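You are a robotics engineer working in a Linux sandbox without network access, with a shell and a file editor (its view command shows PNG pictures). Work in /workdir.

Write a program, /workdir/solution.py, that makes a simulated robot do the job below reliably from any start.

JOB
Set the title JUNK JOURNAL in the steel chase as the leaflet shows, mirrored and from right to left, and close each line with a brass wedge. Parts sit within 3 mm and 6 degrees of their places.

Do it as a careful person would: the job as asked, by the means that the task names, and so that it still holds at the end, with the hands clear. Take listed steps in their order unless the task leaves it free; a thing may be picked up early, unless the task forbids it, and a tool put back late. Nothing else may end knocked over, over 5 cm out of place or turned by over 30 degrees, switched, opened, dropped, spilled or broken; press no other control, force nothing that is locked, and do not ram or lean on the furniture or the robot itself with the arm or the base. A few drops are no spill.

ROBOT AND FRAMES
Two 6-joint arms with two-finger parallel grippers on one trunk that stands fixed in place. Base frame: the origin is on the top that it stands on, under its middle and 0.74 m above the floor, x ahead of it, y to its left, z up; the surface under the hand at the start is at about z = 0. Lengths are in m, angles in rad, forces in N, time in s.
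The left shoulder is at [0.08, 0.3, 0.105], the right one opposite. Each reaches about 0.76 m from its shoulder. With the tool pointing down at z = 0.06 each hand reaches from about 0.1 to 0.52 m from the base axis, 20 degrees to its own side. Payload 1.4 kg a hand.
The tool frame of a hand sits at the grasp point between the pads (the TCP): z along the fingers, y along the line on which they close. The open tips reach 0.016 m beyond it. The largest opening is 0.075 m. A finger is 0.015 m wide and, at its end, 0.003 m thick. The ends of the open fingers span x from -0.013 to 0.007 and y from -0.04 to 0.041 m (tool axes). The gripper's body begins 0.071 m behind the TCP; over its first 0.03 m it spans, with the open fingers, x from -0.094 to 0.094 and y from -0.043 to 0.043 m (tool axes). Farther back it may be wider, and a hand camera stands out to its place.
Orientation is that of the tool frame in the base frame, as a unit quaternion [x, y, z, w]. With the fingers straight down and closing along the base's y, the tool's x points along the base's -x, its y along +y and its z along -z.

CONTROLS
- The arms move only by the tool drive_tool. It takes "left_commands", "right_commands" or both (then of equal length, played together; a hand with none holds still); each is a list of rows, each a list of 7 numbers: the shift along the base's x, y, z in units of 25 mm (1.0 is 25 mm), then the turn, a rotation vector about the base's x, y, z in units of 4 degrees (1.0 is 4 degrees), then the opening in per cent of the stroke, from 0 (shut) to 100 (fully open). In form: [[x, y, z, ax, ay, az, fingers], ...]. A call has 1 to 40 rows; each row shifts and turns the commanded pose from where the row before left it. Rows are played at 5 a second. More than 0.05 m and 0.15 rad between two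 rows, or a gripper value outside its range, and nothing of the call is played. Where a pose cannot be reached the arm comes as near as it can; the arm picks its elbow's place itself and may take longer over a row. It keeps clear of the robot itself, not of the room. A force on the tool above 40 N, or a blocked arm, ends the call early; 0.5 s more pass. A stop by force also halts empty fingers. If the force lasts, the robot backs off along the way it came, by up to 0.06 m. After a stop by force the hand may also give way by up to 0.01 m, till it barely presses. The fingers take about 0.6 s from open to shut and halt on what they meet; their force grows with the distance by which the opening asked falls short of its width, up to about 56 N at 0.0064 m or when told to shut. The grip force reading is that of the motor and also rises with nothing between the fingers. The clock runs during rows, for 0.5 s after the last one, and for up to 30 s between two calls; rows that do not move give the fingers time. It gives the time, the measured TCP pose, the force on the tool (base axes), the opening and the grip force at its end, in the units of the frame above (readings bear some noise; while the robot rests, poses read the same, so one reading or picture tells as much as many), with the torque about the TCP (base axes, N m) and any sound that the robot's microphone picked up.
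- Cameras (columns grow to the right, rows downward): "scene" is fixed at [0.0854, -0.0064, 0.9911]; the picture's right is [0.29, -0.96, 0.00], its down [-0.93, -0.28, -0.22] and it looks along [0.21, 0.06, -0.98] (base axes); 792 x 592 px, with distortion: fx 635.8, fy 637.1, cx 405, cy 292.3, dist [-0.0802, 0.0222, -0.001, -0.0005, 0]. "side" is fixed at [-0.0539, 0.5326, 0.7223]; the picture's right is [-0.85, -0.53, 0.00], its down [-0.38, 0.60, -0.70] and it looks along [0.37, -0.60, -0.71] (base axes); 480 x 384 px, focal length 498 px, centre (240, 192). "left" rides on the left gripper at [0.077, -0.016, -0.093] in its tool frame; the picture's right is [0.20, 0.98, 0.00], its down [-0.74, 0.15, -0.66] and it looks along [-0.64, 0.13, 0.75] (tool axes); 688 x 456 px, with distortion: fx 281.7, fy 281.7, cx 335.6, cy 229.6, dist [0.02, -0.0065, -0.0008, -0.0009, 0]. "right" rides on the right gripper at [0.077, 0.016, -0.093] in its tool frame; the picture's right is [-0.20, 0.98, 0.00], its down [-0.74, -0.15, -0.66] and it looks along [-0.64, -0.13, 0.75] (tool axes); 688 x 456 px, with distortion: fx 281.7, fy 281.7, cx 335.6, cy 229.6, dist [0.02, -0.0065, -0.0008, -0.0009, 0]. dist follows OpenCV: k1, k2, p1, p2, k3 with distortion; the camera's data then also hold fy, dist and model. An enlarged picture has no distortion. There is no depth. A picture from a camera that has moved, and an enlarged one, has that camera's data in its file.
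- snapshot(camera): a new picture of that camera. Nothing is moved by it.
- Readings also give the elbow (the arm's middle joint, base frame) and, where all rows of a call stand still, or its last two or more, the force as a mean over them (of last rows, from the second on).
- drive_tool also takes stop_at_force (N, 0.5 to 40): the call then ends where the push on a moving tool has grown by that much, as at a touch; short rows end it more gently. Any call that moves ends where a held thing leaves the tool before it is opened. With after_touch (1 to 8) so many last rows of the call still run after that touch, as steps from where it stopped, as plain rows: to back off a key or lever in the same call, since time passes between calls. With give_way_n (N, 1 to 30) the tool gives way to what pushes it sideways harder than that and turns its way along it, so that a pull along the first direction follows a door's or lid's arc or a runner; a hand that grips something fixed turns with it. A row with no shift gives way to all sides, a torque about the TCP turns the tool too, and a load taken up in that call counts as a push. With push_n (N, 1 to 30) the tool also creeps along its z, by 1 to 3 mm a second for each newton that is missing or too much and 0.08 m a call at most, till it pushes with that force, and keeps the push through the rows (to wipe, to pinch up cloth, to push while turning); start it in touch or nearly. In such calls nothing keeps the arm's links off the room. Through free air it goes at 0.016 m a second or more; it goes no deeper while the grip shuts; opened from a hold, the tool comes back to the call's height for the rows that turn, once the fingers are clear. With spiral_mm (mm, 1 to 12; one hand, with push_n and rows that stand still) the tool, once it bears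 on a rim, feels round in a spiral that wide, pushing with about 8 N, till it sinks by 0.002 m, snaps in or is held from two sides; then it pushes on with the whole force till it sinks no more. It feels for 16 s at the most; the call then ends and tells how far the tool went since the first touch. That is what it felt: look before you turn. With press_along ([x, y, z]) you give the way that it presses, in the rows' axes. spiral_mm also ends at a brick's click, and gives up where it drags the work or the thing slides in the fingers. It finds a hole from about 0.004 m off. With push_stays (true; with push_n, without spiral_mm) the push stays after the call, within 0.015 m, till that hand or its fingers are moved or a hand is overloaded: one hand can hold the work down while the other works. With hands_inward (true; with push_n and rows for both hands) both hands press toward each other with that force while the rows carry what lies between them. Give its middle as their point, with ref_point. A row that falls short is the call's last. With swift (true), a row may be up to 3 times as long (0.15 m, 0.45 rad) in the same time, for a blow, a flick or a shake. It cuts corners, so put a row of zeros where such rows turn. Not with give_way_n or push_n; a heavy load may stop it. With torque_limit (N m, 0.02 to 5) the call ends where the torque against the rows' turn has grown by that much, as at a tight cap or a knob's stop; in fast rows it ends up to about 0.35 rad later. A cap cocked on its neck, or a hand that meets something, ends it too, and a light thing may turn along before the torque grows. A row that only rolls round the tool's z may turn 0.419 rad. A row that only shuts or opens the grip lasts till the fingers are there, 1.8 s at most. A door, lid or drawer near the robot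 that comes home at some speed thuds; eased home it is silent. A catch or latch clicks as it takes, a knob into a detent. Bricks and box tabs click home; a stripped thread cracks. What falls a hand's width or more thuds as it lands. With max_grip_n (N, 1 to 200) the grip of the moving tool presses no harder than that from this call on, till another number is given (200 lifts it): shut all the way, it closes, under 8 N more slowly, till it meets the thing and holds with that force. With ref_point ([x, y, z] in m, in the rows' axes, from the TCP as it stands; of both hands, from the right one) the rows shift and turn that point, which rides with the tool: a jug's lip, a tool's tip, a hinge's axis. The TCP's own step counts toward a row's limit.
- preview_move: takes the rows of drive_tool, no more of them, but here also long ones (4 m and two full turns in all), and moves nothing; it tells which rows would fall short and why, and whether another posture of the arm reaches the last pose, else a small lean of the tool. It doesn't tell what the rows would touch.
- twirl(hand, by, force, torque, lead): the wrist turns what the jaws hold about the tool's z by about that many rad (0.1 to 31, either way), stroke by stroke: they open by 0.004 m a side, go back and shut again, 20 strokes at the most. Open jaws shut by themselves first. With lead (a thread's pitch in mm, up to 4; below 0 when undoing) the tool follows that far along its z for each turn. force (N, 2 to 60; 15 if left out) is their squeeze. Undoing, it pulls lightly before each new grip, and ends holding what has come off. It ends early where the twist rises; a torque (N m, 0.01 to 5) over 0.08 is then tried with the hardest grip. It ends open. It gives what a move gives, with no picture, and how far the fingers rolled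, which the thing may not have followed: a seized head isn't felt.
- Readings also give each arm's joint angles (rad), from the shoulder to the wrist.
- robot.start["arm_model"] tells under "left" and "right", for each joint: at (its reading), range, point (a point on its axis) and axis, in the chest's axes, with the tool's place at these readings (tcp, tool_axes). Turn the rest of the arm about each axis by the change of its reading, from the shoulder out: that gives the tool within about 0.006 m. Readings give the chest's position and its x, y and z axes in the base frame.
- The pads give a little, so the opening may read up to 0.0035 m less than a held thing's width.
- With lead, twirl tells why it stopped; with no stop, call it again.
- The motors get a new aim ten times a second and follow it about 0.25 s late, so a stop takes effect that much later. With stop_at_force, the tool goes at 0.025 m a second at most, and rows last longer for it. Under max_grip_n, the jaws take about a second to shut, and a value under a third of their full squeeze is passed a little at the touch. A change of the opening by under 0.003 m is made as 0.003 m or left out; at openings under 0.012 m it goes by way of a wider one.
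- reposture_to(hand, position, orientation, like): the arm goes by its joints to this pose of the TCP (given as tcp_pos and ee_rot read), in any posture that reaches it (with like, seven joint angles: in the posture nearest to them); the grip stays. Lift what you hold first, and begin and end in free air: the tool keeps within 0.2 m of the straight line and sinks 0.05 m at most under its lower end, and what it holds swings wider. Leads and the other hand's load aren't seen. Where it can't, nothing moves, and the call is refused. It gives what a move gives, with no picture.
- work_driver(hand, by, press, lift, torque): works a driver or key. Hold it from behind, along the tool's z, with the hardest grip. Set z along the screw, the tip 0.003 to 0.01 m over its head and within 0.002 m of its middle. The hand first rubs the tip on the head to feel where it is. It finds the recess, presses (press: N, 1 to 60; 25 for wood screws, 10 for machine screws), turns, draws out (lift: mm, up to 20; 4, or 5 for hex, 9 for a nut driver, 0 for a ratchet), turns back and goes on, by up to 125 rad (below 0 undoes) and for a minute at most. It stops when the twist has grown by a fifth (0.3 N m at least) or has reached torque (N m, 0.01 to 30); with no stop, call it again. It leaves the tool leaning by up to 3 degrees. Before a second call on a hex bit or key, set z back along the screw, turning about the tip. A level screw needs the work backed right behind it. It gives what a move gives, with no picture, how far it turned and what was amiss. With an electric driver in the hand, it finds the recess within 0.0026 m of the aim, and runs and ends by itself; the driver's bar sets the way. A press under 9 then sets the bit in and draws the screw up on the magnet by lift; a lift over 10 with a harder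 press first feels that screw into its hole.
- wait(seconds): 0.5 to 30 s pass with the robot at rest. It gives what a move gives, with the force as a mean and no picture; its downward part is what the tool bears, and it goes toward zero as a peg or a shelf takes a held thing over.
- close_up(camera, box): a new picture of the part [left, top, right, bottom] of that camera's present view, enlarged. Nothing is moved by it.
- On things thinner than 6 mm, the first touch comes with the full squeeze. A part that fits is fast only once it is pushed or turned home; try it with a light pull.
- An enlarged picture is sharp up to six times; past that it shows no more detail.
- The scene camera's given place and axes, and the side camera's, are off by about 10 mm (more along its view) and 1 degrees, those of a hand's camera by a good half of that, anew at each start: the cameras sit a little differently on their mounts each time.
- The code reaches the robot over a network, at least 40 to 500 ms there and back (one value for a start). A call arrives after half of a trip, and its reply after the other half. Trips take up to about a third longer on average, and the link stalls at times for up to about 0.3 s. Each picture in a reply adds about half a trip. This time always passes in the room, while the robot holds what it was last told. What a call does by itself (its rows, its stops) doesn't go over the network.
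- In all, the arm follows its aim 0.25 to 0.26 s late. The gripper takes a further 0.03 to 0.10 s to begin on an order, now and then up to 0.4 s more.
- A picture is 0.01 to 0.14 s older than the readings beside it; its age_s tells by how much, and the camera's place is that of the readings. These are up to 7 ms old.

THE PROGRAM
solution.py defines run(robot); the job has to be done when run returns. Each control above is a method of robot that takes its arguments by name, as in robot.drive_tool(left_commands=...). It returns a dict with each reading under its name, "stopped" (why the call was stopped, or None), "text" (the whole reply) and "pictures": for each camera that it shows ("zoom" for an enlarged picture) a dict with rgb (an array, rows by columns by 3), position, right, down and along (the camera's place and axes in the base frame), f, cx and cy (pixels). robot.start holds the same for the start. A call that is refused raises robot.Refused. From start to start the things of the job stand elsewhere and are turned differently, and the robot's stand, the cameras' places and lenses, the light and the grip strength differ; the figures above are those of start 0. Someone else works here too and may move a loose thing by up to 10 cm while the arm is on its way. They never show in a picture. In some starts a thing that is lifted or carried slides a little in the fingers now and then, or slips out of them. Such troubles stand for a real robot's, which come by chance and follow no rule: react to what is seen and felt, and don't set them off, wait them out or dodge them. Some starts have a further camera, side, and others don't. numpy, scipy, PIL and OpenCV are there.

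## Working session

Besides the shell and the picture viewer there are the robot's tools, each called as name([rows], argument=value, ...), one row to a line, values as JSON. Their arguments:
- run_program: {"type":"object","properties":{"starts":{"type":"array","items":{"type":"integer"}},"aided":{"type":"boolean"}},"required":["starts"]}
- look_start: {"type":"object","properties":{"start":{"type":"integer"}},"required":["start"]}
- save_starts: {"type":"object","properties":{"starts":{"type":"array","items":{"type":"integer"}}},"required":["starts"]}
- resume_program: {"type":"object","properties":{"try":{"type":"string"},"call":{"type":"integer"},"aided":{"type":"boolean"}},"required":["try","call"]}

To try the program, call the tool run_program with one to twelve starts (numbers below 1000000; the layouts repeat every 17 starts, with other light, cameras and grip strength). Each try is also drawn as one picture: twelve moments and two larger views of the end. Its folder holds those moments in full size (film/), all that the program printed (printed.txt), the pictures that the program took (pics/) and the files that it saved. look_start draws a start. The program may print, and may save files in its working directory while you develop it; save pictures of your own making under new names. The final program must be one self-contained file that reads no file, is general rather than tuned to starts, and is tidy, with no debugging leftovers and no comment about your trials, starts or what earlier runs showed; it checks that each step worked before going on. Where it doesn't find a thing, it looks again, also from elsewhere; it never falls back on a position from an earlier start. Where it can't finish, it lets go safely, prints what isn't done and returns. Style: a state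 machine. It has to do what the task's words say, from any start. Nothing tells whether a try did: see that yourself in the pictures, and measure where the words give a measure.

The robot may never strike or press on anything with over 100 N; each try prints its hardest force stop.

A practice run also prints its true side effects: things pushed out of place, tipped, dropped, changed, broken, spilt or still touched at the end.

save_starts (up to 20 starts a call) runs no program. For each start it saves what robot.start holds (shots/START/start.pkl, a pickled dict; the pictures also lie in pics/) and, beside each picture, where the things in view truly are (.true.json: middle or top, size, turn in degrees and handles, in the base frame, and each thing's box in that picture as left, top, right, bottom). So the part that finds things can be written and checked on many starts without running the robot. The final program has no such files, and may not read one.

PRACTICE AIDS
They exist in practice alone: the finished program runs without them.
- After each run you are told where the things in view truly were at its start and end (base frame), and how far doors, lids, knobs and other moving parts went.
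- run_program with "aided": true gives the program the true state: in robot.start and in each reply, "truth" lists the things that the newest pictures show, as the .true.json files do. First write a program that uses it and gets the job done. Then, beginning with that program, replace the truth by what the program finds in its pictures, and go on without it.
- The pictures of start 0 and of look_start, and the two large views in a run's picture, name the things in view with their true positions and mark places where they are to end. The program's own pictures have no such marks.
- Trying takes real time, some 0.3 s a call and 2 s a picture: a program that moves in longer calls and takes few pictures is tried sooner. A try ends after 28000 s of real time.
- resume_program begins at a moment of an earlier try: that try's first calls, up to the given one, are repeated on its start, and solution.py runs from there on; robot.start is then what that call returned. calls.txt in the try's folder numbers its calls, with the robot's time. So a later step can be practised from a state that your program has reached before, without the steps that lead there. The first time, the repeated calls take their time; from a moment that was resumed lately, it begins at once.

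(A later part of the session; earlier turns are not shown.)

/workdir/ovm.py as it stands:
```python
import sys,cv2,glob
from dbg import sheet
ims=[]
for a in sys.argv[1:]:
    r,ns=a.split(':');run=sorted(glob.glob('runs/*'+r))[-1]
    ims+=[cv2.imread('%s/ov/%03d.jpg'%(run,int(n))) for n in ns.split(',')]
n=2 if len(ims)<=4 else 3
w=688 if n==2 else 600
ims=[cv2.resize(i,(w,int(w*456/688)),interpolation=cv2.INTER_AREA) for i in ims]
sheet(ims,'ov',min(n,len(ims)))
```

View /workdir/pics/ov.png

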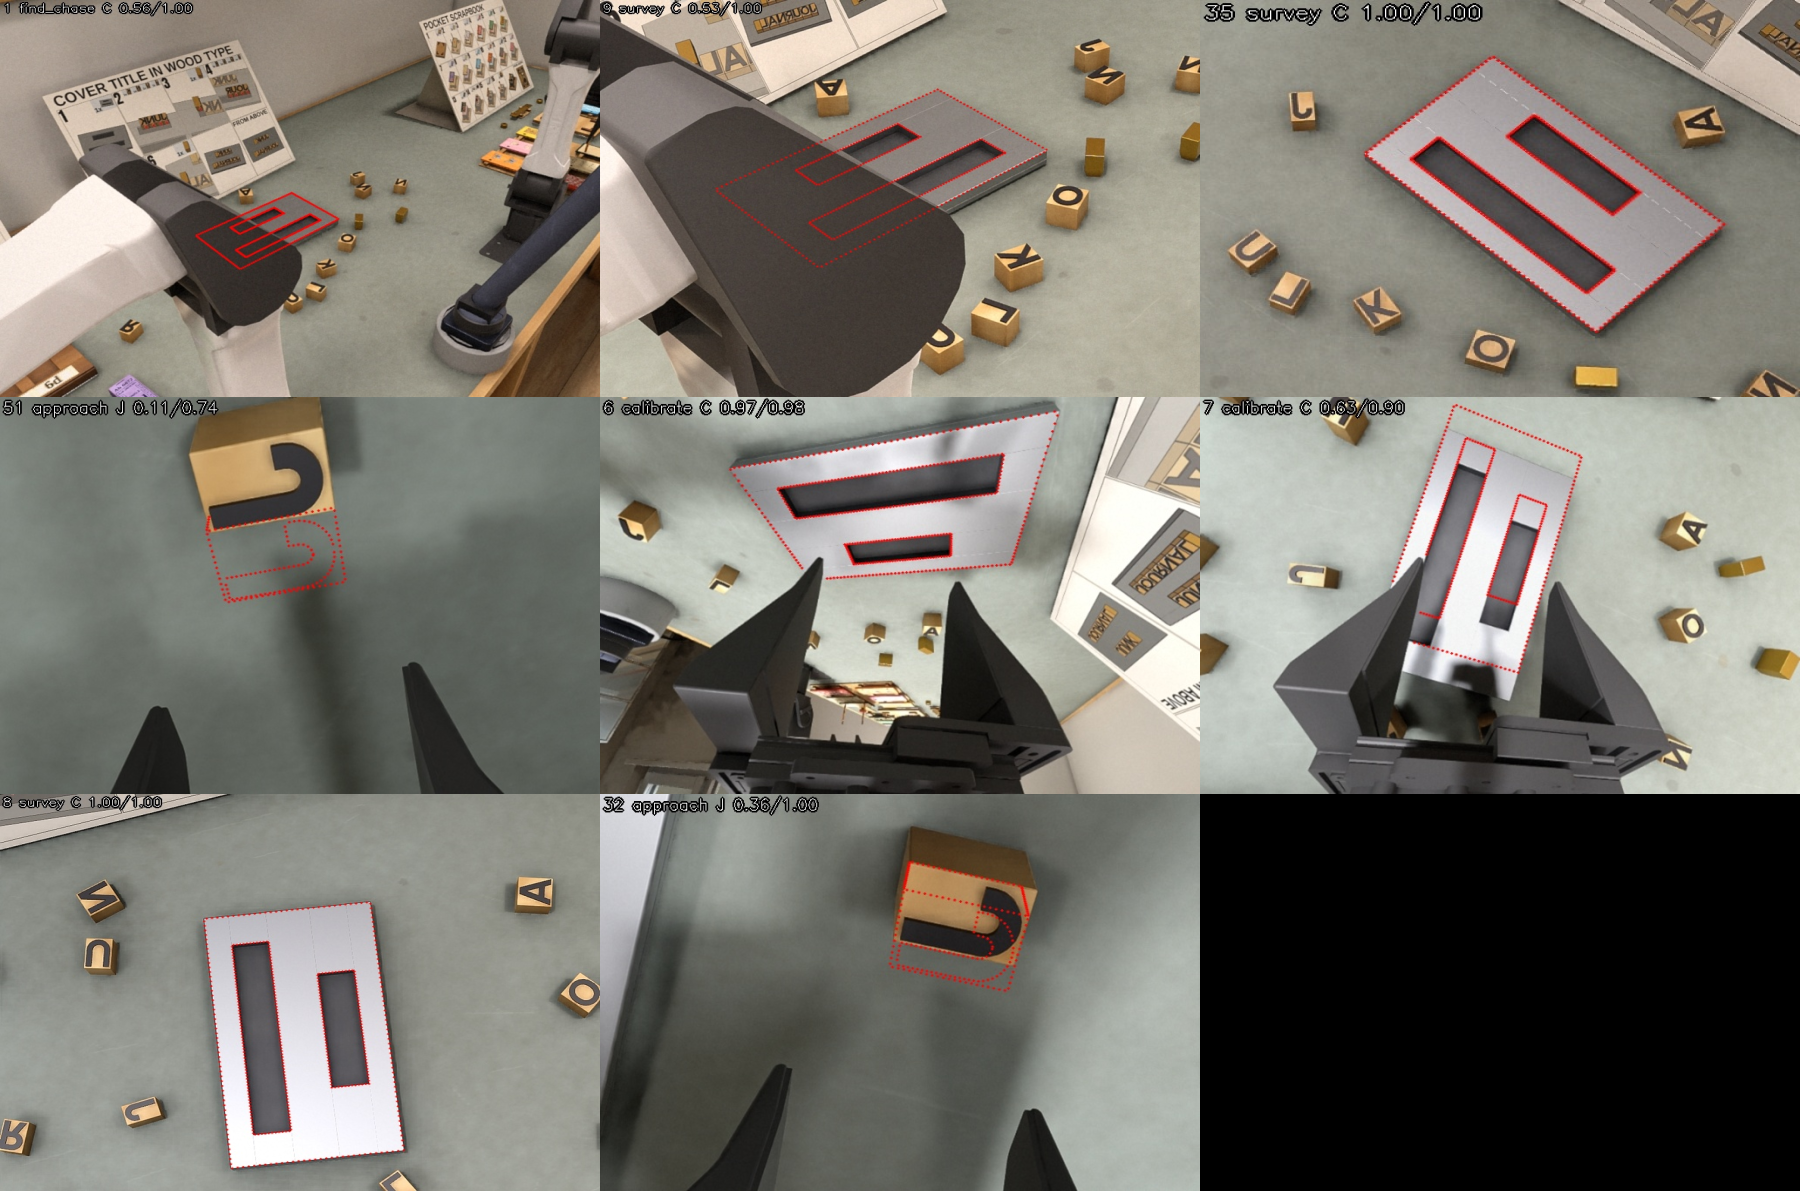

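```bash
cd /workdir && grep -n "PRINT" runs/020_start113/log.txt | head -3; awk '/PLAN W/{n++} n>=2' runs/020_start113/log.txt | head -60 | cut -c1-240
```

```text
222: 263.4 PRINT lower: the part doesn't enter the slot
569: 653.4 PRINT grasp: the fingers don't come down beside W
595: 687.6 PRINT grasp: the fingers don't come down beside W
 624.4 PLAN W right cost 0.4 final from [ 166.  -390.1    0.    -0.    -0.  -179.5] hold [   3.2    0.   -26.6   15.7    0.  -179.3] open 41
 624.4 == approach 12 right cpu 24 call 307
 626.0    move err [ 1.1 -0.3 -1.  -0.   0.  -0. ] F [ 1.3  0.4 -0.4]
 631.9    pic 138 approach W 0.94/1.00 call 310
 631.9 part [ 161.9 -386.9   -0.4    2.8   -0.1  179.4] hold err [  1.8  -4.4 -49.8   0.7  -2.2  -0.9] TRUE wed [0.163, -0.386, 0.011] yaw 180.0 tilt 0
 631.9 == grasp 12 right cpu 25 call 310
 633.8    move err [-1.3  0.4  0.3 -0.3  0.2 -0.2] F [ 0.8 -0.5  0.5]
 639.0    settle err [ 6.6 -4.1  5.8  1.2  2.5 -0.3] F [-0.5  0.1  0.6]
 639.0    pic 139 grasp W 0.99/1.00 call 313
 639.0 part [ 162.8 -387.2    0.2    2.8    0.1  179.6] hold err [-4.6 -3.9 -6.4  1.1  2.4 -0.2] TRUE wed [0.163, -0.386, 0.011] yaw 180.0 tilt 0
 643.8    settle err [ 7.9 -4.3  5.7  1.2  2.4 -0.5] F [0.1 0.4 0.4]
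 643.8    pic 140 grasp W 1.00/1.00 call 315
 643.8 part [ 163.2 -388.1    0.2    2.6   -0.   178.4] hold err [-6.4 -3.1 -7.1  1.5  2.5 -1.6] TRUE wed [0.163, -0.387, 0.011] yaw 179.0 tilt 0
 648.5    settle err [ 7.3 -3.9  5.9  1.3  2.8 -0.4] F [0.5 0.3 0.4]
 648.5    pic 141 grasp W 0.99/1.00 call 317
 648.5 part [ 163.2 -387.9    0.1    2.9    0.1  178.6] hold err [-5.9 -4.1 -7.3  1.2  2.6 -0.3] TRUE wed [0.163, -0.387, 0.011] yaw 179.0 tilt 0
 653.4    settle err [ 8.1 -4.3  5.5  1.2  2.5 -0.3] F [ 0.4  0.7 -0.4]
 653.4    pic 142 grasp W 0.99/1.00 call 319
 653.4 part [ 163.7 -388.2    0.3    2.8    0.2  176.3] hold err [-6.6 -3.4 -6.8  1.6  2.5 -2.6] TRUE wed [0.164, -0.387, 0.011] yaw 176.0 tilt 0
 653.4 PRINT grasp: the fingers don't come down beside W
 653.4 == survey 12 right cpu 25 call 319
 655.5    move err [ 7.6 -4.   5.9  0.8  2.  -0.2] F [ 0.   0.2 -1.3]
 659.5    pic 143 survey C 0.99/0.73 call 322
 659.5    pic 144 survey  call 323
 659.5    pic 145 survey W 0.29/1.00 L 0.12/1.00 call 324
 659.5 LOOSE W0(164,-388,0|176) missing {} leads [[421.0, 65.0], [200.0, -310.0], [200.0, -530.0]]
 659.5 == choose 12 right cpu 26 call 324
 659.5 PLAN W right cost 0.4 final from [ 163.7 -388.2    0.3    2.8    0.2  176.3] hold [   5.6    0.   -27.1   31.3    0.  -177.3] open 41
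 659.5 == approach 12 right cpu 26 call 324
 664.9    pic 146 approach W 0.89/1.00 call 326
 664.9 part [ 162.5 -388.1   -0.4    3.7   -0.   176.3] hold err [ 10.9  -3.9 -54.6   0.7   2.1   0.5] TRUE wed [0.164, -0.387, 0.011] yaw 176.0 tilt 0
 664.9 == grasp 12 right cpu 26 call 326
 667.0    move err [ 6.8 -3.3  6.5  1.3  2.8  0. ] F [ 0.7 -0.6 -0.4]
 673.1    settle err [ 7.3 -3.4  5.8  1.2  2.8 -0.3] F [ 0.2 -0.1  0. ]
 673.1    pic 147 grasp W 0.92/1.00 call 329
 673.1 part [ 163.3 -388.3    0.2    3.5   -0.2  176.2] hold err [-4.5 -2.8 -7.4  1.4  2.8 -0.4] TRUE wed [0.164, -0.387, 0.011] yaw 176.0 tilt 0
 677.8    settle err [ 8.6 -3.9  5.   1.2  2.5 -0.3] F [ 0.1  0.1 -0.5]
 677.8    pic 148 grasp W 0.97/1.00 call 331
 677.8 part [ 163.5 -388.2   -0.     3.3   -0.3  176.2] hold err [-6.1 -3.4 -8.1  1.2  2.6 -0.2] TRUE wed [0.164, -0.387, 0.011] yaw 176.0 tilt 0
 682.7    settle err [ 8.2 -3.6  5.4  1.3  2.5 -0.2] F [0.  0.6 0.1]
 682.7    pic 149 grasp W 0.96/1.00 call 333
 682.7 part [ 163.3 -388.3    0.     3.3   -0.6  176.2] hold err [-5.9 -2.9 -8.2  1.5  2.5 -0.2] TRUE wed [0.164, -0.387, 0.011] yaw 176.0 tilt 0
 687.6    settle err [ 7.6 -3.9  5.6  1.3  2.5 -0.3] F [ 0.2 -0.1 -0.1]
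 687.6    pic 150 grasp W 0.97/1.00 call 335
 687.6 part [ 162.9 -388.5    0.1    3.3   -0.1  176.1] hold err [-5.5 -3.4 -8.2  1.   2.5 -0.6] TRUE wed [0.164, -0.387, 0.011] yaw 176.0 tilt 0
 687.6 PRINT grasp: the fingers don't come down beside W
 687.6 == survey 12 right cpu 26 call 335
 689.8    move err [ 8.5 -4.   4.6  0.9  2.   0. ] F [-0.1  0.2 -1.2]
 693.8    pic 151 survey C 0.98/0.75 call 338
 693.8    pic 152 survey  call 339
 693.8 LOOSE W0(163,-388,0|176) missing {} leads [[200.0, -310.0], [200.0, -530.0], [200.0, -90.0]]
 693.8 == choose 12 right cpu 27 call 339
 693.8 PLAN W right cost 0.4 final from [ 162.9 -388.5    0.1    3.3   -0.1  176.1] hold [   5.6    0.   -27.1   31.3    0.  -177.3] open 41
 693.8 == approach 12 right cpu 27 call 339
 698.5    pic 153 approach W 0.89/1.00 call 341
 698.5 part [ 162.4 -388.1   -0.6    3.5    0.1  176.5] hold err [ 12.3  -3.2 -54.2   0.4   2.6   0.8] TRUE wed [0.164, -0.387, 0.011] yaw 176.0 tilt 0
 698.5 == grasp 12 right cpu 27 call 341
 700.6    move err [ 7.2 -4.   6.6  1.1  2.6 -0. ] F [ 1.5 -0.9  1.6]
 706.7    settle err [ 7.4 -3.9  5.6  1.2  2.6 -0.4] F [-0.3  1.1  0.6]
 706.7    pic 154 grasp W 0.92/1.00 call 344
```

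```bash
cd /workdir && awk '/PLAN O/{n++} n>=1' runs/020_start115/log.txt | head -90 | cut -c1-240
```

```text
 427.5 PLAN O right cost 0.1 final from [ 351.9 -219.8    0.     0.     0.    21.9] hold [  3.2   0.  -27.1   0.  -10.    0. ] open 41
 427.5 == approach 6 right cpu 23 call 219
 435.0    pic 108 approach O 0.95/1.00 call 221
 435.0 part [ 352.3 -218.4   -0.5    0.1   -0.1   21.5] hold err [ -6.8  -0.6 -43.8   0.2   0.6  -1.3] TRUE  o  [0.354, -0.214, 0.012] yaw -158.0 tilt 0
 435.0 == grasp 6 right cpu 23 call 221
 436.6    move err [-0.7  1.  -0.2 -0.2  0.1 -0.2] F [1.6 0.4 0.4]
 441.4    settle err [ 0.1  1.4 -1.  -0.1  0.  -0.3] F [-0.3  1.   0. ]
 441.4    pic 109 grasp O 0.92/1.00 call 224
 441.4 part [ 352.1 -217.7   -0.5   -0.1   -0.5   21.8] hold err [-0.6  0.4  1.  -0.4  0.3  0.1] TRUE  o  [0.354, -0.214, 0.012] yaw -158.0 tilt 0
 443.4    grip 24.5 force 57.9
 443.4 == carry 6 right cpu 23 call 225
 445.2    move err [-0.3  0.9 -1.3 -0.   0.1 -0.1] F [-0.2 -0.4 -0.7]
 448.5    pic 110 carry C 0.97/0.46 call 228
 448.5 chase True [397.6  -7.7  -0.7  -0.2   0.3   0.6] ekf [391.7  -8.    0.5] off [-6.3  3.8 -4.5 21.5 15.   0. ]
 448.5 held [ 0.7  0.3 -1.   0.  -0.2  0. ] kept 0.83/0.61 best 0.83  open 24.5 TRUE  o  [0.437, -0.034, 0.063] yaw -179.0 tilt 1
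 448.5    pic 111 carry hO 0.83/0.61 call 229
 448.5 == line_up 6 right cpu 23 call 229
 455.6    settle err [-0.3  0.5 11.  -0.5 -0.9 -0. ] F [-2.8 -0.3  3.1]
 455.6 held [ 0.7  0.3 -1.   0.  -0.2  0. ] kept 0.83/0.61 TRUE  o  [0.444, -0.032, 0.042] yaw -178.0 tilt 0
 455.6    pic 112 line_up hO 0.83/0.61 C 0.95/0.19 call 231
 455.6 seating [ 47.1 -27.8  30.6   0.6  -0.8   0.5] aim [ 46.3 -30.2  19.5]
 455.6 PRINT line_up: the part doesn't come in line with the slot
 455.6 == recover 6 right cpu 23 call 231
 457.1    grip 24.5 force 57.6
 457.1 == carry 6 right cpu 23 call 232
 458.5    move err [-1.   0.3 -0.9 -0.1 -0.2 -0.1] F [-2.6 -2.3 -1.3]
 459.4    pic 113 carry C 0.97/0.44 call 235
 459.4 chase True [397.   -7.6   0.1  -0.1   0.3   0.7] ekf [392.6  -7.7   0.6] off [-5.3  4.  -4.8 22.6 14.8 -0.2]
 459.4 held [ 0.8  0.3 -0.9  0.  -0.2  0. ] kept 0.84/0.61 best 0.84  open 24.5 TRUE  o  [0.44, -0.034, 0.056] yaw -179.0 tilt 0
 459.4    pic 114 carry hO 0.84/0.61 call 236
 459.4 == line_up 6 right cpu 23 call 236
 465.7    settle err [ 0.1  1.6 10.8 -0.7 -1.1 -0.1] F [-0.8 -0.6  0.6]
 465.7 held [ 0.8  0.3 -0.9  0.  -0.2  0. ] kept 0.80/0.61 TRUE  o  [0.445, -0.031, 0.042] yaw -179.0 tilt 1
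 465.7    pic 115 line_up hO 0.80/0.61 C 0.96/0.19 call 238
 465.7 seating [ 47.6 -27.7  30.8   0.7  -1.    0.4] aim [ 46.3 -30.2  19.5]
 465.7 PRINT line_up: the part doesn't come in line with the slot
 465.7 == recover 6 right cpu 23 call 238
 467.3    grip 24.5 force 57.7
 467.3 == carry 6 right cpu 23 call 239
 468.7    move err [-0.1  0.1  0.1 -0.1 -0.1 -0.1] F [-2.9 -1.4 -1.2]
 469.5    pic 116 carry C 0.96/0.45 call 242
 469.5 chase True [397.2  -7.6  -0.2  -0.2   0.4   0.6] ekf [393.4  -7.6   0.6] off [-4.4  3.8 -4.9 23.4 14.7 -0.4]
 469.5 held [ 0.8  0.3 -0.9  0.  -0.2  0. ] kept 0.79/0.61 best 0.79  open 24.5 TRUE  o  [0.442, -0.033, 0.06] yaw -179.0 tilt 0
 469.5    pic 117 carry hO 0.79/0.61 call 243
 469.5 == line_up 6 right cpu 23 call 243
 476.0    settle err [ 0.5  1.  11.1 -0.6 -1.  -0.1] F [-0.6  0.   3.2]
 476.0 held [ 0.8  0.3 -0.9  0.  -0.2  0. ] kept 0.85/0.61 TRUE  o  [0.446, -0.032, 0.042] yaw -179.0 tilt 1
 476.0    pic 118 line_up hO 0.85/0.61 C 0.94/0.21 call 245
 476.0 seating [ 48.1 -28.3  30.5   0.7  -1.    0.3] aim [ 46.3 -30.2  19.5]
 476.0 PRINT line_up: the part doesn't come in line with the slot
 476.0 == recover 6 right cpu 24 call 245
 477.5    grip 24.5 force 58.4
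 477.5 == set_down 6 right cpu 24 call 246
 479.0    move err [-0.1  0.9 -0.2 -0.3 -0.3 -0.1] F [-0.5  0.4 -0.3]
 482.2 held [ 0. -0.  0.  0.  0. -0.] kept 0.80/0.61 best 0.80  open 24.5 TRUE  o  [0.356, -0.213, 0.058] yaw -179.0 tilt 0
 482.2    pic 119 set_down hO 0.80/0.61 call 249
 484.3    move err [-0.1 -0.7 -0.4  0.1  0.1  0. ] F [0.3 1.1 0. ]
 488.1    settle err [ 0.   0.3  0.7  0.  -0.2 -0.2] F [0.1 0.  1.2]
 489.5    grip 33.1 force 0.1
 491.4    move err [-0.4  0.4 -1.8 -0.  -0.  -0.1] F [-1.6 -0.5 -0.7]
 491.4    pic 120 set_down O 0.93/1.00 call 254
 491.4 part [ 351.9 -217.1   -0.    -0.3   -0.3    0.4] hold err [ -4.   -0.3 -22.1  -0.2   0.1   0.1] TRUE  o  [0.356, -0.214, 0.012] yaw -179.0 tilt 0
 491.4 == inspect 6 right cpu 24 call 254
 493.1    move err [-0.6 -0.  -1.8  0.  -0.  -0. ] F [ 0.2  0.2 -1.4]
 499.7    grip 74.9 force 0.1
 499.7    pic 121 inspect C 0.96/0.71 call 258
 499.7 chase True [388.9  -4.7  -0.3   0.2   0.3   0.9] ekf [393.2  -6.7   0.6] off [ -5.3   6.6 -10.2  24.3  15.1   3.4]
 499.7    seat J [ 0.8 -0.4 -0. ] 0.75/0.89
 499.7    seat U [ 1.  -0.5  0.5] 0.73/0.89
 499.7    seat N [ 1.2 -0.1  0.1] 0.84/0.79
 499.7    seat K [ 1.4 -0.1  0.4] 0.94/0.78
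 499.7    seat W [-0.6  0.1  0.1] 0.94/0.70
 499.7    seat J [ 0.9  0.  -0.2] 0.98/1.00
 504.7    pic 122 inspect C 1.00/0.75 J 0.98/1.00 U 0.73/0.89 call 259
 504.7    pic 123 inspect C 0.87/0.70 call 261
 504.7 chase True [395.6  -6.8  -0.9   0.1   0.4   0.7] ekf [393.7  -6.6   0.6] off [ -4.5   6.4 -10.6  24.5  15.3   4.1]
 504.7    seat J [-6.6  0.3 -0.1] 0.94/0.45
 504.7    seat U [-6.3  0.1  0.3] 0.82/0.50
 504.7    seat N [-6.1  0.5 -0.1] 0.84/0.59
 504.7    seat K [-5.9  0.5  0.2] 0.87/0.78
 504.7    seat W [-7.4  0.5 -0.1] 0.96/0.64
 504.7    seat J [-6.4  0.7 -0.2] 0.94/0.90
 510.1    pic 124 inspect C 0.88/0.69 J 0.94/0.45 U 0.82/0.50 call 262
 510.1    pic 125 inspect C 0.89/0.78 call 264
 510.1 chase True [389.8  -7.9  -0.4  -0.2   0.2   0.5] ekf [393.2  -6.8   0.6] off [ -4.9   6.1 -10.6  23.1  15.2   1.2]
 510.1    seat J [ 0.4 -1.  -0.1] 0.87/0.73
 510.1    seat U [ 0.5 -1.1 -1.7] 0.79/0.76
 510.1    seat N [ 0.9 -0.8  0.1] 0.87/0.78
 510.1    seat K [ 1.2 -0.8  0.1] 0.86/0.89
 510.1    seat W [-0.4 -0.8  0.2] 0.83/0.80
```

```bash
cd /workdir && python ovm.py start115:110,112,123,124; sed -n '310,314p' runs/020_start113/calls.txt | cut -c1-600; ls runs/020_start113
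```

```text
310 632.0 s close_up
311 633.8 s drive_tool
312 639.0 s drive_tool
313 639.2 s close_up
314 643.8 s drive_tool
calls.txt
film
film.png
log.txt
ov
pics
printed.txt
solution.py
```

View /workdir/pics/ov.png

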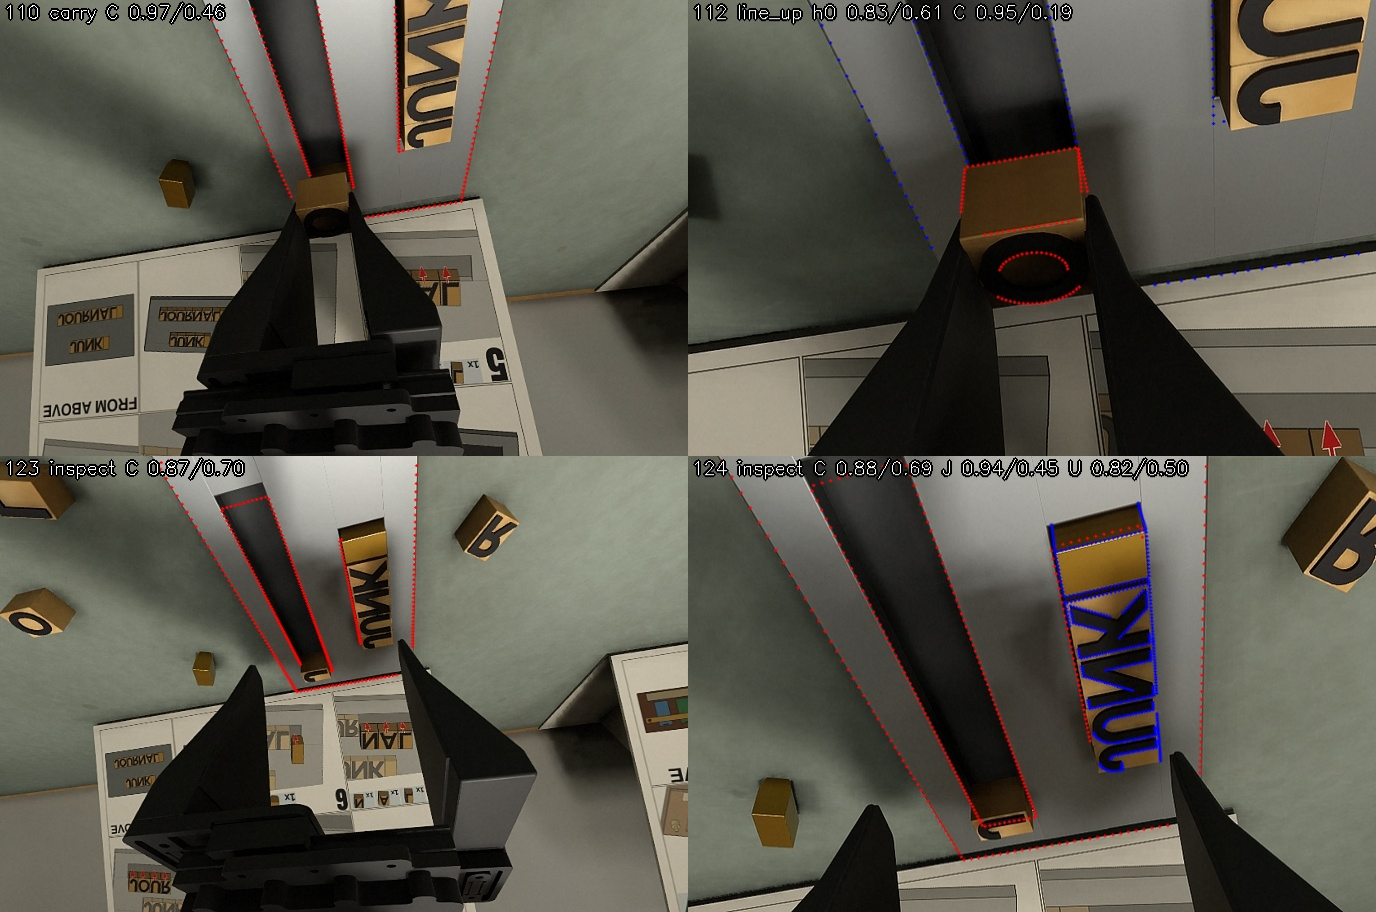

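```bash
cd /workdir && awk '/left the tool/{n++} n>=1' runs/020_start116/log.txt | grep -v "seat \|pic .* survey" | head -90 | cut -c1-220; grep -B22 -m1 "left the tool" runs/020_start116/log.txt | cut -c1-200
```

```text
 610.3 STOPPED stopped in row 13 (right hand): the held thing left the tool; the commanded pose is now the measured one
 610.3 PRINT carry: stopped in row 13 (right hand): the held thing left the tool; the commanded pose is now the measured one
 610.3 == recover 9 right cpu 53 call 317
 611.8    grip 0.0 force 40.4
 611.8 == inspect 9 right cpu 53 call 318
 620.1    grip 74.9 force 0.1
 620.1    pic 163 inspect C 0.99/0.66 call 321
 620.1 chase True [ 380.8 -332.8   -0.6   -0.    -0.3  -86.8] ekf [ 380.6 -333.5  -87. ] off [  1.7  -1.   -5.3   8.5   8.7 -72.3]
 624.4    pic 164 inspect C 0.99/0.66 J 0.86/0.73 U 0.82/0.76 call 322
 624.4    pic 165 inspect C 0.97/0.56 call 324
 624.4 chase True [ 380.  -333.    -0.6   -0.4    0.2  -86.7] ekf [ 380.7 -333.4  -87. ] off [  1.2  -1.6  -5.4   8.1   8.4 -72.7]
 630.9    pic 166 inspect C 0.99/0.56 J 0.93/0.77 U 0.88/0.77 call 325
 630.9    pic 167 inspect C 0.93/0.61 call 327
 630.9 chase True [ 380.4 -334.    -0.6    0.1    0.1  -86.9] ekf [ 380.7 -333.5  -87. ] off [  1.4  -1.8  -5.6   8.1   8.5 -72.5]
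 636.5    pic 168 inspect C 0.97/0.60 J 1.00/0.26 U 0.88/0.76 call 328
 636.5    pic 169 inspect C 0.96/0.68 call 330
 636.5 chase True [ 381.9 -332.8   -0.5    0.5   -0.1  -87.1] ekf [ 380.8 -333.5  -87. ] off [  1.4  -1.   -6.4   8.9   8.6 -72.6]
 636.5    pic 170 inspect C 0.99/0.65 J 0.93/0.74 U 0.82/0.76 call 331
 636.5 INSPECTED J[ 0.3 -0.3  0.5] U[ 0.6 -0.3 -0.3] N[ 0.8 -0.7 -0.1] K[ 1.  -0.1 -0.2] W[-0.7 -0.4 -0. ] J[-0.9  0.6 -1.1] O[-0.6 -0.1 -0.1] U[-1.1 -0.   0. ] R[-1.4 -0.1 -0.2]
 636.5 == survey 9 right cpu 55 call 331
 649.2 LOOSE W0(279,-545,0|151) A0(262,-359,0|67) L0(195,-58,0|-156) missing {'N': 1} leads [[253.0, -443.0], [291.0, -436.0], [218.0, -458.0]]
 649.2 == choose 9 right cpu 60 call 343
 649.2 == examine 9 right cpu 60 call 343
 661.6    pic 181 examine  call 345
 669.5    pic 182 examine N 0.80/1.00 call 346
 676.5    pic 183 examine N 0.83/1.00 call 348
 683.0 PRINT examine: out of reach
 683.0    pic 184 examine N 0.99/1.00 call 350
 683.0 == recover 9 right cpu 67 call 351
 683.0 == inspect 9 right cpu 67 call 351
 685.5    pic 185 inspect C 0.97/0.69 call 353
 685.5 chase True [ 381.9 -332.8   -0.6    0.5   -0.   -87. ] ekf [ 381.  -333.4  -87. ] off [  1.3  -0.3  -7.3   9.6   8.7 -73.1]
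 691.0    pic 186 inspect C 0.99/0.66 J 0.92/0.74 U 0.81/0.76 call 354
 691.0    pic 187 inspect C 0.97/0.61 call 356
 691.0 chase True [ 379.5 -334.7   -0.8    0.     0.4  -87.1] ekf [ 380.8 -333.7  -87. ] off [  2.1  -1.2  -7.1   9.3   9.  -72.7]
 697.5    pic 188 inspect C 0.99/0.60 J 1.00/0.21 U 0.85/0.76 call 357
 697.5    pic 189 inspect C 0.97/0.56 call 359
 697.5 chase True [ 380.6 -334.2   -0.2   -0.2    0.2  -87.1] ekf [ 380.8 -333.8  -87. ] off [  2.3  -1.7  -6.9   9.1   8.9 -72.8]
 701.9    pic 190 inspect C 0.99/0.56 J 0.94/0.63 U 0.89/0.76 call 360
 701.9    pic 191 inspect C 0.99/0.65 call 362
 701.9 chase True [ 380.8 -334.5    0.1    0.1   -0.4  -87.1] ekf [ 380.7 -333.8  -87. ] off [  2.4  -1.2  -7.    9.5   8.7 -72.7]
 701.9    pic 192 inspect C 0.97/0.66 J 0.85/0.73 U 0.82/0.76 call 363
 701.9 INSPECTED J[ 0.2 -0.3  0. ] U[ 0.5 -0.3 -0.5] N[ 0.8 -0.7 -0.1] K[ 1.  -0.1 -0.1] W[-0.7 -0.5 -0. ] J[-0.9  0.4  0.1] O[-0.7 -0.2 -0. ] U[-1.1 -0.  -0.1] R[-1.4 -0.1 -0.2]
 701.9 == survey 9 right cpu 70 call 363
 708.2 LOOSE W0(279,-545,0|151) A0(262,-359,0|67) L0(195,-58,0|-156) missing {'N': 1} leads [[253.0, -449.0], [371.0, -321.0], [218.0, -458.0]]
 708.2 == choose 9 right cpu 77 call 377
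 708.2 == examine 9 right cpu 77 call 377
 723.8    pic 206 examine  call 379
 723.8    pic 207 examine N 0.25/0.85 call 380
 723.8 LOOSE W0(279,-545,0|151) A0(262,-359,0|67) L0(195,-58,0|-156) missing {'N': 1} leads [[371.0, -321.0], [218.0, -458.0], [200.0, -334.0]]
 723.8 == choose 9 right cpu 81 call 380
 723.8 == examine 9 right cpu 81 call 380
 730.7    pic 208 examine  call 382
 730.7    pic 209 examine N 0.37/0.65 call 383
 730.7 LOOSE W0(279,-545,0|151) A0(262,-359,0|67) L0(195,-58,0|-156) missing {'N': 1} leads [[218.0, -458.0], [200.0, -334.0], [200.0, -554.0]]
 730.7 == choose 9 right cpu 84 call 383
 730.7 == examine 9 right cpu 84 call 383
 742.2    pic 210 examine  call 385
 746.8    pic 211 examine  call 387
 751.3    pic 212 examine  call 389
 751.3    pic 213 examine  call 391
 751.3 LOOSE W0(279,-545,0|151) A0(262,-359,0|67) L0(195,-58,0|-156) missing {'N': 1} leads [[200.0, -334.0], [200.0, -554.0], [200.0, -114.0]]
 751.3 == choose 9 right cpu 84 call 391
 751.3 == examine 9 right cpu 84 call 391
 753.8    pic 214 examine  call 393
 753.8    pic 215 examine N 0.38/1.14 call 394
 753.8 LOOSE W0(279,-545,0|151) A0(262,-359,0|67) L0(195,-58,0|-156) missing {'N': 1} leads [[200.0, -554.0], [200.0, -114.0], [420.0, -334.0]]
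 753.8 == choose 9 right cpu 88 call 394
 753.8 == examine 9 right cpu 88 call 394
 765.0    pic 216 examine  call 396
 765.0    pic 217 examine  call 398
 775.3    pic 218 examine N 0.97/0.32 call 399
 779.7    pic 219 examine N 0.00/0.00 call 401
 779.7    pic 220 examine N 0.99/0.80 call 403
 779.7 LOOSE W0(279,-545,0|151) A0(262,-359,0|67) L0(195,-58,0|-156) missing {'N': 1} leads [[200.0, -114.0], [420.0, -334.0], [420.0, -554.0]]
 779.7 == choose 9 right cpu 95 call 403
 779.7 == examine 9 right cpu 95 call 403
 787.8    pic 221 examine  call 405
 787.8    pic 222 examine N 0.37/0.79 call 406
 787.8 LOOSE W0(279,-545,0|151) A0(262,-359,0|67) L0(195,-58,0|-156) missing {'N': 1} leads [[420.0, -334.0], [420.0, -554.0], [420.0, -114.0]]
 787.8 == choose 9 right cpu 99 call 406
 787.8 == examine 9 right cpu 99 call 406
 801.7    pic 223 examine  call 408
 801.7    pic 224 examine  call 410
 801.7    pic 225 examine N 0.40/1.00 call 411
 801.7 LOOSE W0(279,-545,0|151) A0(262,-359,0|67) L0(195,-58,0|-156) missing {'N': 1} leads [[420.0, -554.0], [420.0, -114.0]]
 801.7 == choose 9 right cpu 102 call 411
 801.7 == examine 9 right cpu 102 call 411
 809.8    pic 226 examine  call 413
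 819.1    pic 227 examine N 0.67/1.00 call 414
 584.4    seat N [ 0.7 -1.3  0.4] 0.79/0.80
 584.4    seat K [ 0.9 -0.7 -0.1] 0.81/0.80
 584.4    seat W [-0.7 -0.8 -0.1] 0.82/0.84
 584.4    seat J [-0.5  0.1  0.3] 0.89/0.74
 584.4    seat O [-0.5 -0.5  0.1] 0.87/0.76
 584.4    seat U [-1.  -0.3  0.3] 0.78/0.76
 584.4    seat R [-1.4 -0.4 -0.1] 0.84/0.90
 584.4    pic 160 inspect C 0.97/0.66 J 0.92/0.69 U 0.78/0.76 call 308
 584.4 INSPECTED J[ 0.3 -0.4  0.4] U[ 0.6 -0.4 -0.4] N[ 0.8 -0.7 -0.1] K[ 1.  -0.1 -0.1] W[-0.7 -0.3 -0.1] J[-0.7  0.4 -0.3] O[-0.7 -0.2 -0.1] U[-1.1 -0.  -0. ] R[-1.4 -0.1 -0.2]
 584.4 == choose 9 right cpu 53 call 308
 584.4 PLAN N right cost 0.1 final from [ 160.1 -481.1    0.     0.     0.   100.4] hold [  -1.1    0.   -26.2   -0.    -0.  -180. ] open 41
 584.4 == approach 9 right cpu 53 call 308
 596.3    pic 161 approach N 0.90/1.00 call 311
 596.3 part [ 153.  -486.3    3.6   -0.2    1.3   99.8] hold err [  4.4   5.4 -42.7  -0.6   0.5  -1.3] TRUE  n  [0.155, -0.481, 0.012] yaw -80.0 tilt 0
 596.3 == grasp 9 right cpu 53 call 311
 598.1    move err [-0.5 -0.1 -0.3 -0.1  0.6 -0.3] F [ 0.2 -0.2  0.2]
 603.2    settle err [-0.2 -1.1 -0.4 -0.1 -0.   0. ] F [-0.1 -0.3  0.4]
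 603.2    pic 162 grasp N 0.86/1.00 call 314
 603.2 part [ 153.1 -486.2    3.5   -0.3    1.1  100.2] hold err [-0.9 -0.5  0.6  0.1  0.   0.4] TRUE  n  [0.155, -0.481, 0.012] yaw -80.0 tilt 0
 605.2    grip 24.4 force 52.2
 605.2 == carry 9 right cpu 53 call 315
 607.1    move err [ 0.1 -0.  -0.7 -0.1 -0.2  0.2] F [ 0.  -0.4 -0.6]
 610.3 STOPPED stopped in row 13 (right hand): the held thing left the tool; the commanded pose is now the measured one
```

```bash
cd /workdir && cp solution.py solution_dev.py && cat > solution.py <<'E'
import numpy as np
def run(robot):
    print({k:v for k,v in robot.start.items() if k in('right_tcp_pos','right_joint angles','right_elbow')})
    print(robot.start['text'])
    r=robot.preview_move(right_commands=[[-0.3,0.16,-0.22,0,0,0,55]]);print(r['text']);print([k for k in r])
    r=robot.drive_tool(right_commands=[[-0.1,0.05,0,0,0,0,55]]*3);print(r['text'])
    r=robot.preview_move(right_commands=[[0,0,2,0,0,0,55],[0,0,0,0,0,10,55],[0,0,-2,0,0,0,55]]);print(r['text'])
E
```

```text
(no output)
```

resume_program(try="020_start113", call=312)

```text
start 113: the program ran to its end; ended at 641 s after 3 calls; force stops 0; side effects: none; picture: runs/021_start113/film.png
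truly, at the start (base frame, m): type chase middle [0.387, -0.312, 0.008], turned -87.0 degrees; letter j block middle [0.246, -0.602, 0.012], turned -96.0 degrees; letter u block middle [0.362, -0.481, 0.012], turned 140.0 degrees; letter n block middle [0.42, -0.489, 0.012], turned 92.0 degrees; letter k block middle [0.5, -0.308, 0.012], turned -100.0 degrees; brass wedge middle [0.163, -0.386, 0.011], turned 180.0 degrees; letter j block middle [0.233, -0.16, 0.012], turned 94.0 degrees; letter o block middle [0.239, -0.547, 0.012], turned 125.0 degrees; letter u block middle [0.254, -0.376, 0.012], turned -177.0 degrees; letter r block middle [0.393, -0.125, 0.012], turned 149.0 degrees; letter n block middle [0.265, -0.696, 0.012], turned 15.0 degrees; letter a block middle [0.283, -0.437, 0.012], turned -35.0 degrees; letter l block middle [0.441, -0.532, 0.012], turned 18.0 degrees; brass wedge middle [0.236, -0.493, 0.011], turned 116.0 degrees; ticket rack middle [0.377, 0.23, 0.023], turned -90.0 degrees; keeper bar middle [0.48, 0.23, 0.011], turned -88.0 degrees
truly, at the end (base frame, m): type chase middle [0.387, -0.312, 0.008], turned -87.0 degrees; letter j block middle [0.361, -0.384, 0.019], turned -87.0 degrees; letter u block middle [0.358, -0.342, 0.019], turned -88.0 degrees; letter n block middle [0.357, -0.303, 0.019], turned -88.0 degrees; letter k block middle [0.416, -0.29, 0.019], turned -87.0 degrees; brass wedge middle [0.163, -0.386, 0.011], turned 180.0 degrees; letter j block middle [0.419, -0.35, 0.019], turned -87.0 degrees; letter o block middle [0.36, -0.365, 0.019], turned 93.0 degrees; letter u block middle [0.418, -0.332, 0.019], turned -87.0 degrees; letter r block middle [0.358, -0.323, 0.019], turned -88.0 degrees; letter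 n block middle [0.417, -0.311, 0.019], turned 93.0 degrees; letter a block middle [0.356, -0.28, 0.019], turned -88.0 degrees; letter l block middle [0.355, -0.258, 0.019], turned -87.0 degrees; brass wedge middle [0.415, -0.272, 0.018], turned -87.0 degrees; blue ticket pack middle [0.257, 0.267, 0.007], turned -92.0 degrees; cream ticket pack middle [0.257, 0.193, 0.007], turned -86.0 degrees
{'right_tcp_pos': [0.1702, -0.392, 0.0311], 'right_joint angles': [-0.422, -0.056, 0.0, 2.342, 1.072, 1.717, -0.332], 'right_elbow': [0.0649, -0.3019, 0.3689]}
time: 639.0
left_tcp_pos: [0.077, 0.5382, 0.1294]
left_ee_rot: [-0.681, 0.732, 0.001, 0.001]
left_force: [0.2, 0.0, -0.2]
left_wrist_torque: [0.01, 0.02, -0.06]
left_opening: 0.075
left_grasp_force: 0.1
left_joint angles: [-1.499, 0.038, 0.0, 1.77, 1.332, 1.571, 0.0]
left_elbow: [0.0618, 0.33, 0.3689]
right_tcp_pos: [0.1702, -0.392, 0.0311]
right_ee_rot: [0.037, 0.991, -0.029, -0.127]
right_force: [-1.5, 0.0, 0.2]
right_wrist_torque: [-0.02, -0.01, -0.01]
right_opening: 0.0414
right_grasp_force: 0.0
right_joint angles: [-0.422, -0.056, 0.0, 2.342, 1.072, 1.717, -0.332]
right_elbow: [0.0649, -0.3019, 0.3689]
right joints allow a turn about the tool's z of: [0.175, -1.745]
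chest position: [0.0002, -0.0, 0.1049]
chest axes: [[1.0, 0.0, 0.0], [0.0, 1.0, 0.0], [0.0, 0.0, 1.0]]
right hand would fall short: row 1 (row 1: the arm would meet the robot's body; short by 0.005 m and 0.0 rad; no clear posture reaches the last pose from here; it does with the tool turned by [0.017, 0.262, -0.017] rad about the base axes)
['stopped', 'text', 'right hand would fall short', 'pictures']
time: 640.4
left_tcp_pos: [0.077, 0.5382, 0.1294]
left_ee_rot: [-0.681, 0.732, 0.001, 0.001]
left_force: [-0.1, -1.0, -0.2]
left_wrist_torque: [-0.01, 0.01, -0.02]
left_opening: 0.075
left_grasp_force: 0.0
left_joint angles: [-1.499, 0.038, 0.0, 1.77, 1.332, 1.571, 0.0]
left_elbow: [0.0618, 0.33, 0.3689]
right_tcp_pos: [0.1665, -0.3907, 0.0308]
right_ee_rot: [0.037, 0.991, -0.028, -0.127]
right_force: [1.7, -0.1, -0.5]
right_wrist_torque: [0.01, -0.01, -0.02]
right_opening: 0.0414
right_grasp_force: 0.1
right_joint angles: [-0.424, -0.068, 0.0, 2.356, 1.072, 1.719, -0.333]
right_elbow: [0.0619, -0.301, 0.368]
right joints allow a turn about the tool's z of: [0.0, -1.571]
chest position: [0.0002, -0.0, 0.1049]
chest axes: [[1.0, 0.0, 0.0], [0.0, 1.0, 0.0], [0.0, 0.0, 1.0]]
every row is in reach
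```

```bash
cd /workdir && cp solution_dev.py solution.py; awk '/819.1/{n++} n>=1' runs/020_start116/log.txt | grep -v "seat \|pic .* survey" | cut -c1-200 | tail -42; python ovm.py start116:181,182,183,184,206,207,218,220,227
```

```text
 819.1    pic 227 examine N 0.67/1.00 call 414
 823.9    pic 228 examine N 0.00/0.00 call 416
 829.6    pic 229 examine N 0.00/0.00 call 418
 829.6    pic 230 examine N 0.00/0.00 call 420
 829.6 LOOSE W0(279,-545,0|151) A0(262,-359,0|67) L0(195,-58,0|-156) missing {'N': 1} leads [[420.0, -114.0]]
 829.6 == choose 9 right cpu 111 call 420
 829.6 == examine 9 right cpu 111 call 420
 836.6    pic 231 examine  call 422
 836.6    pic 232 examine N 0.44/1.00 call 423
 836.6 LOOSE W0(279,-545,0|151) A0(262,-359,0|67) L0(195,-58,0|-156) missing {'N': 1} leads []
 836.6 == choose 9 right cpu 115 call 423
 836.6 PRINT choose: no N is in reach
 836.6 == survey 9 right cpu 115 call 423
 852.4 LOOSE W0(279,-545,0|151) A0(262,-359,0|67) L0(195,-58,0|-156) missing {'N': 1} leads [[253.0, -446.0], [291.0, -436.0], [218.0, -458.0]]
 852.4 == choose 9 right cpu 120 call 435
 852.4 == examine 9 right cpu 120 call 435
 865.0    pic 243 examine  call 437
 873.3    pic 244 examine N 0.81/1.00 call 438
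 880.4    pic 245 examine N 0.85/1.00 call 440
 887.2    pic 246 examine N 1.00/1.00 call 442
 887.2    pic 247 examine N 0.99/1.01 call 444
 887.2 LOOSE W0(279,-545,0|151) A0(262,-359,0|67) L0(195,-58,0|-156) N2(240,-461,14|-36) missing {} leads [[291.0, -436.0], [218.0, -458.0], [200.0, -334.0]]
 887.2 == choose 9 right cpu 130 call 444
 887.2 PRINT choose: no N is in reach
 887.2 == survey 9 right cpu 130 call 444
 897.2 LOOSE W0(279,-545,0|151) A0(262,-359,0|67) L0(195,-58,0|-156) missing {'N': 1} leads [[253.0, -444.0], [291.0, -436.0], [218.0, -458.0]]
 897.2 == choose 9 right cpu 136 call 456
 897.2 == examine 9 right cpu 136 call 456
 910.8    pic 259 examine  call 458
 919.3    pic 260 examine N 0.81/1.00 call 459
 926.4    pic 261 examine N 0.85/1.00 call 461
 932.9    pic 262 examine N 0.99/1.00 call 463
 932.9    pic 263 examine N 1.00/1.00 call 465
 932.9 LOOSE W0(279,-545,0|151) A0(262,-359,0|67) L0(195,-58,0|-156) N1(243,-461,15|143) missing {} leads [[291.0, -436.0], [218.0, -458.0], [200.0, -334.0]]
 932.9 == choose 9 right cpu 147 call 465
 932.9 PRINT choose: no N is in reach
 932.9 == finish 9 right cpu 148 call 465
 943.1 PRINT Not set: N of JOURNAL, A of JOURNAL, L of JOURNAL, W of JOURNAL
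```

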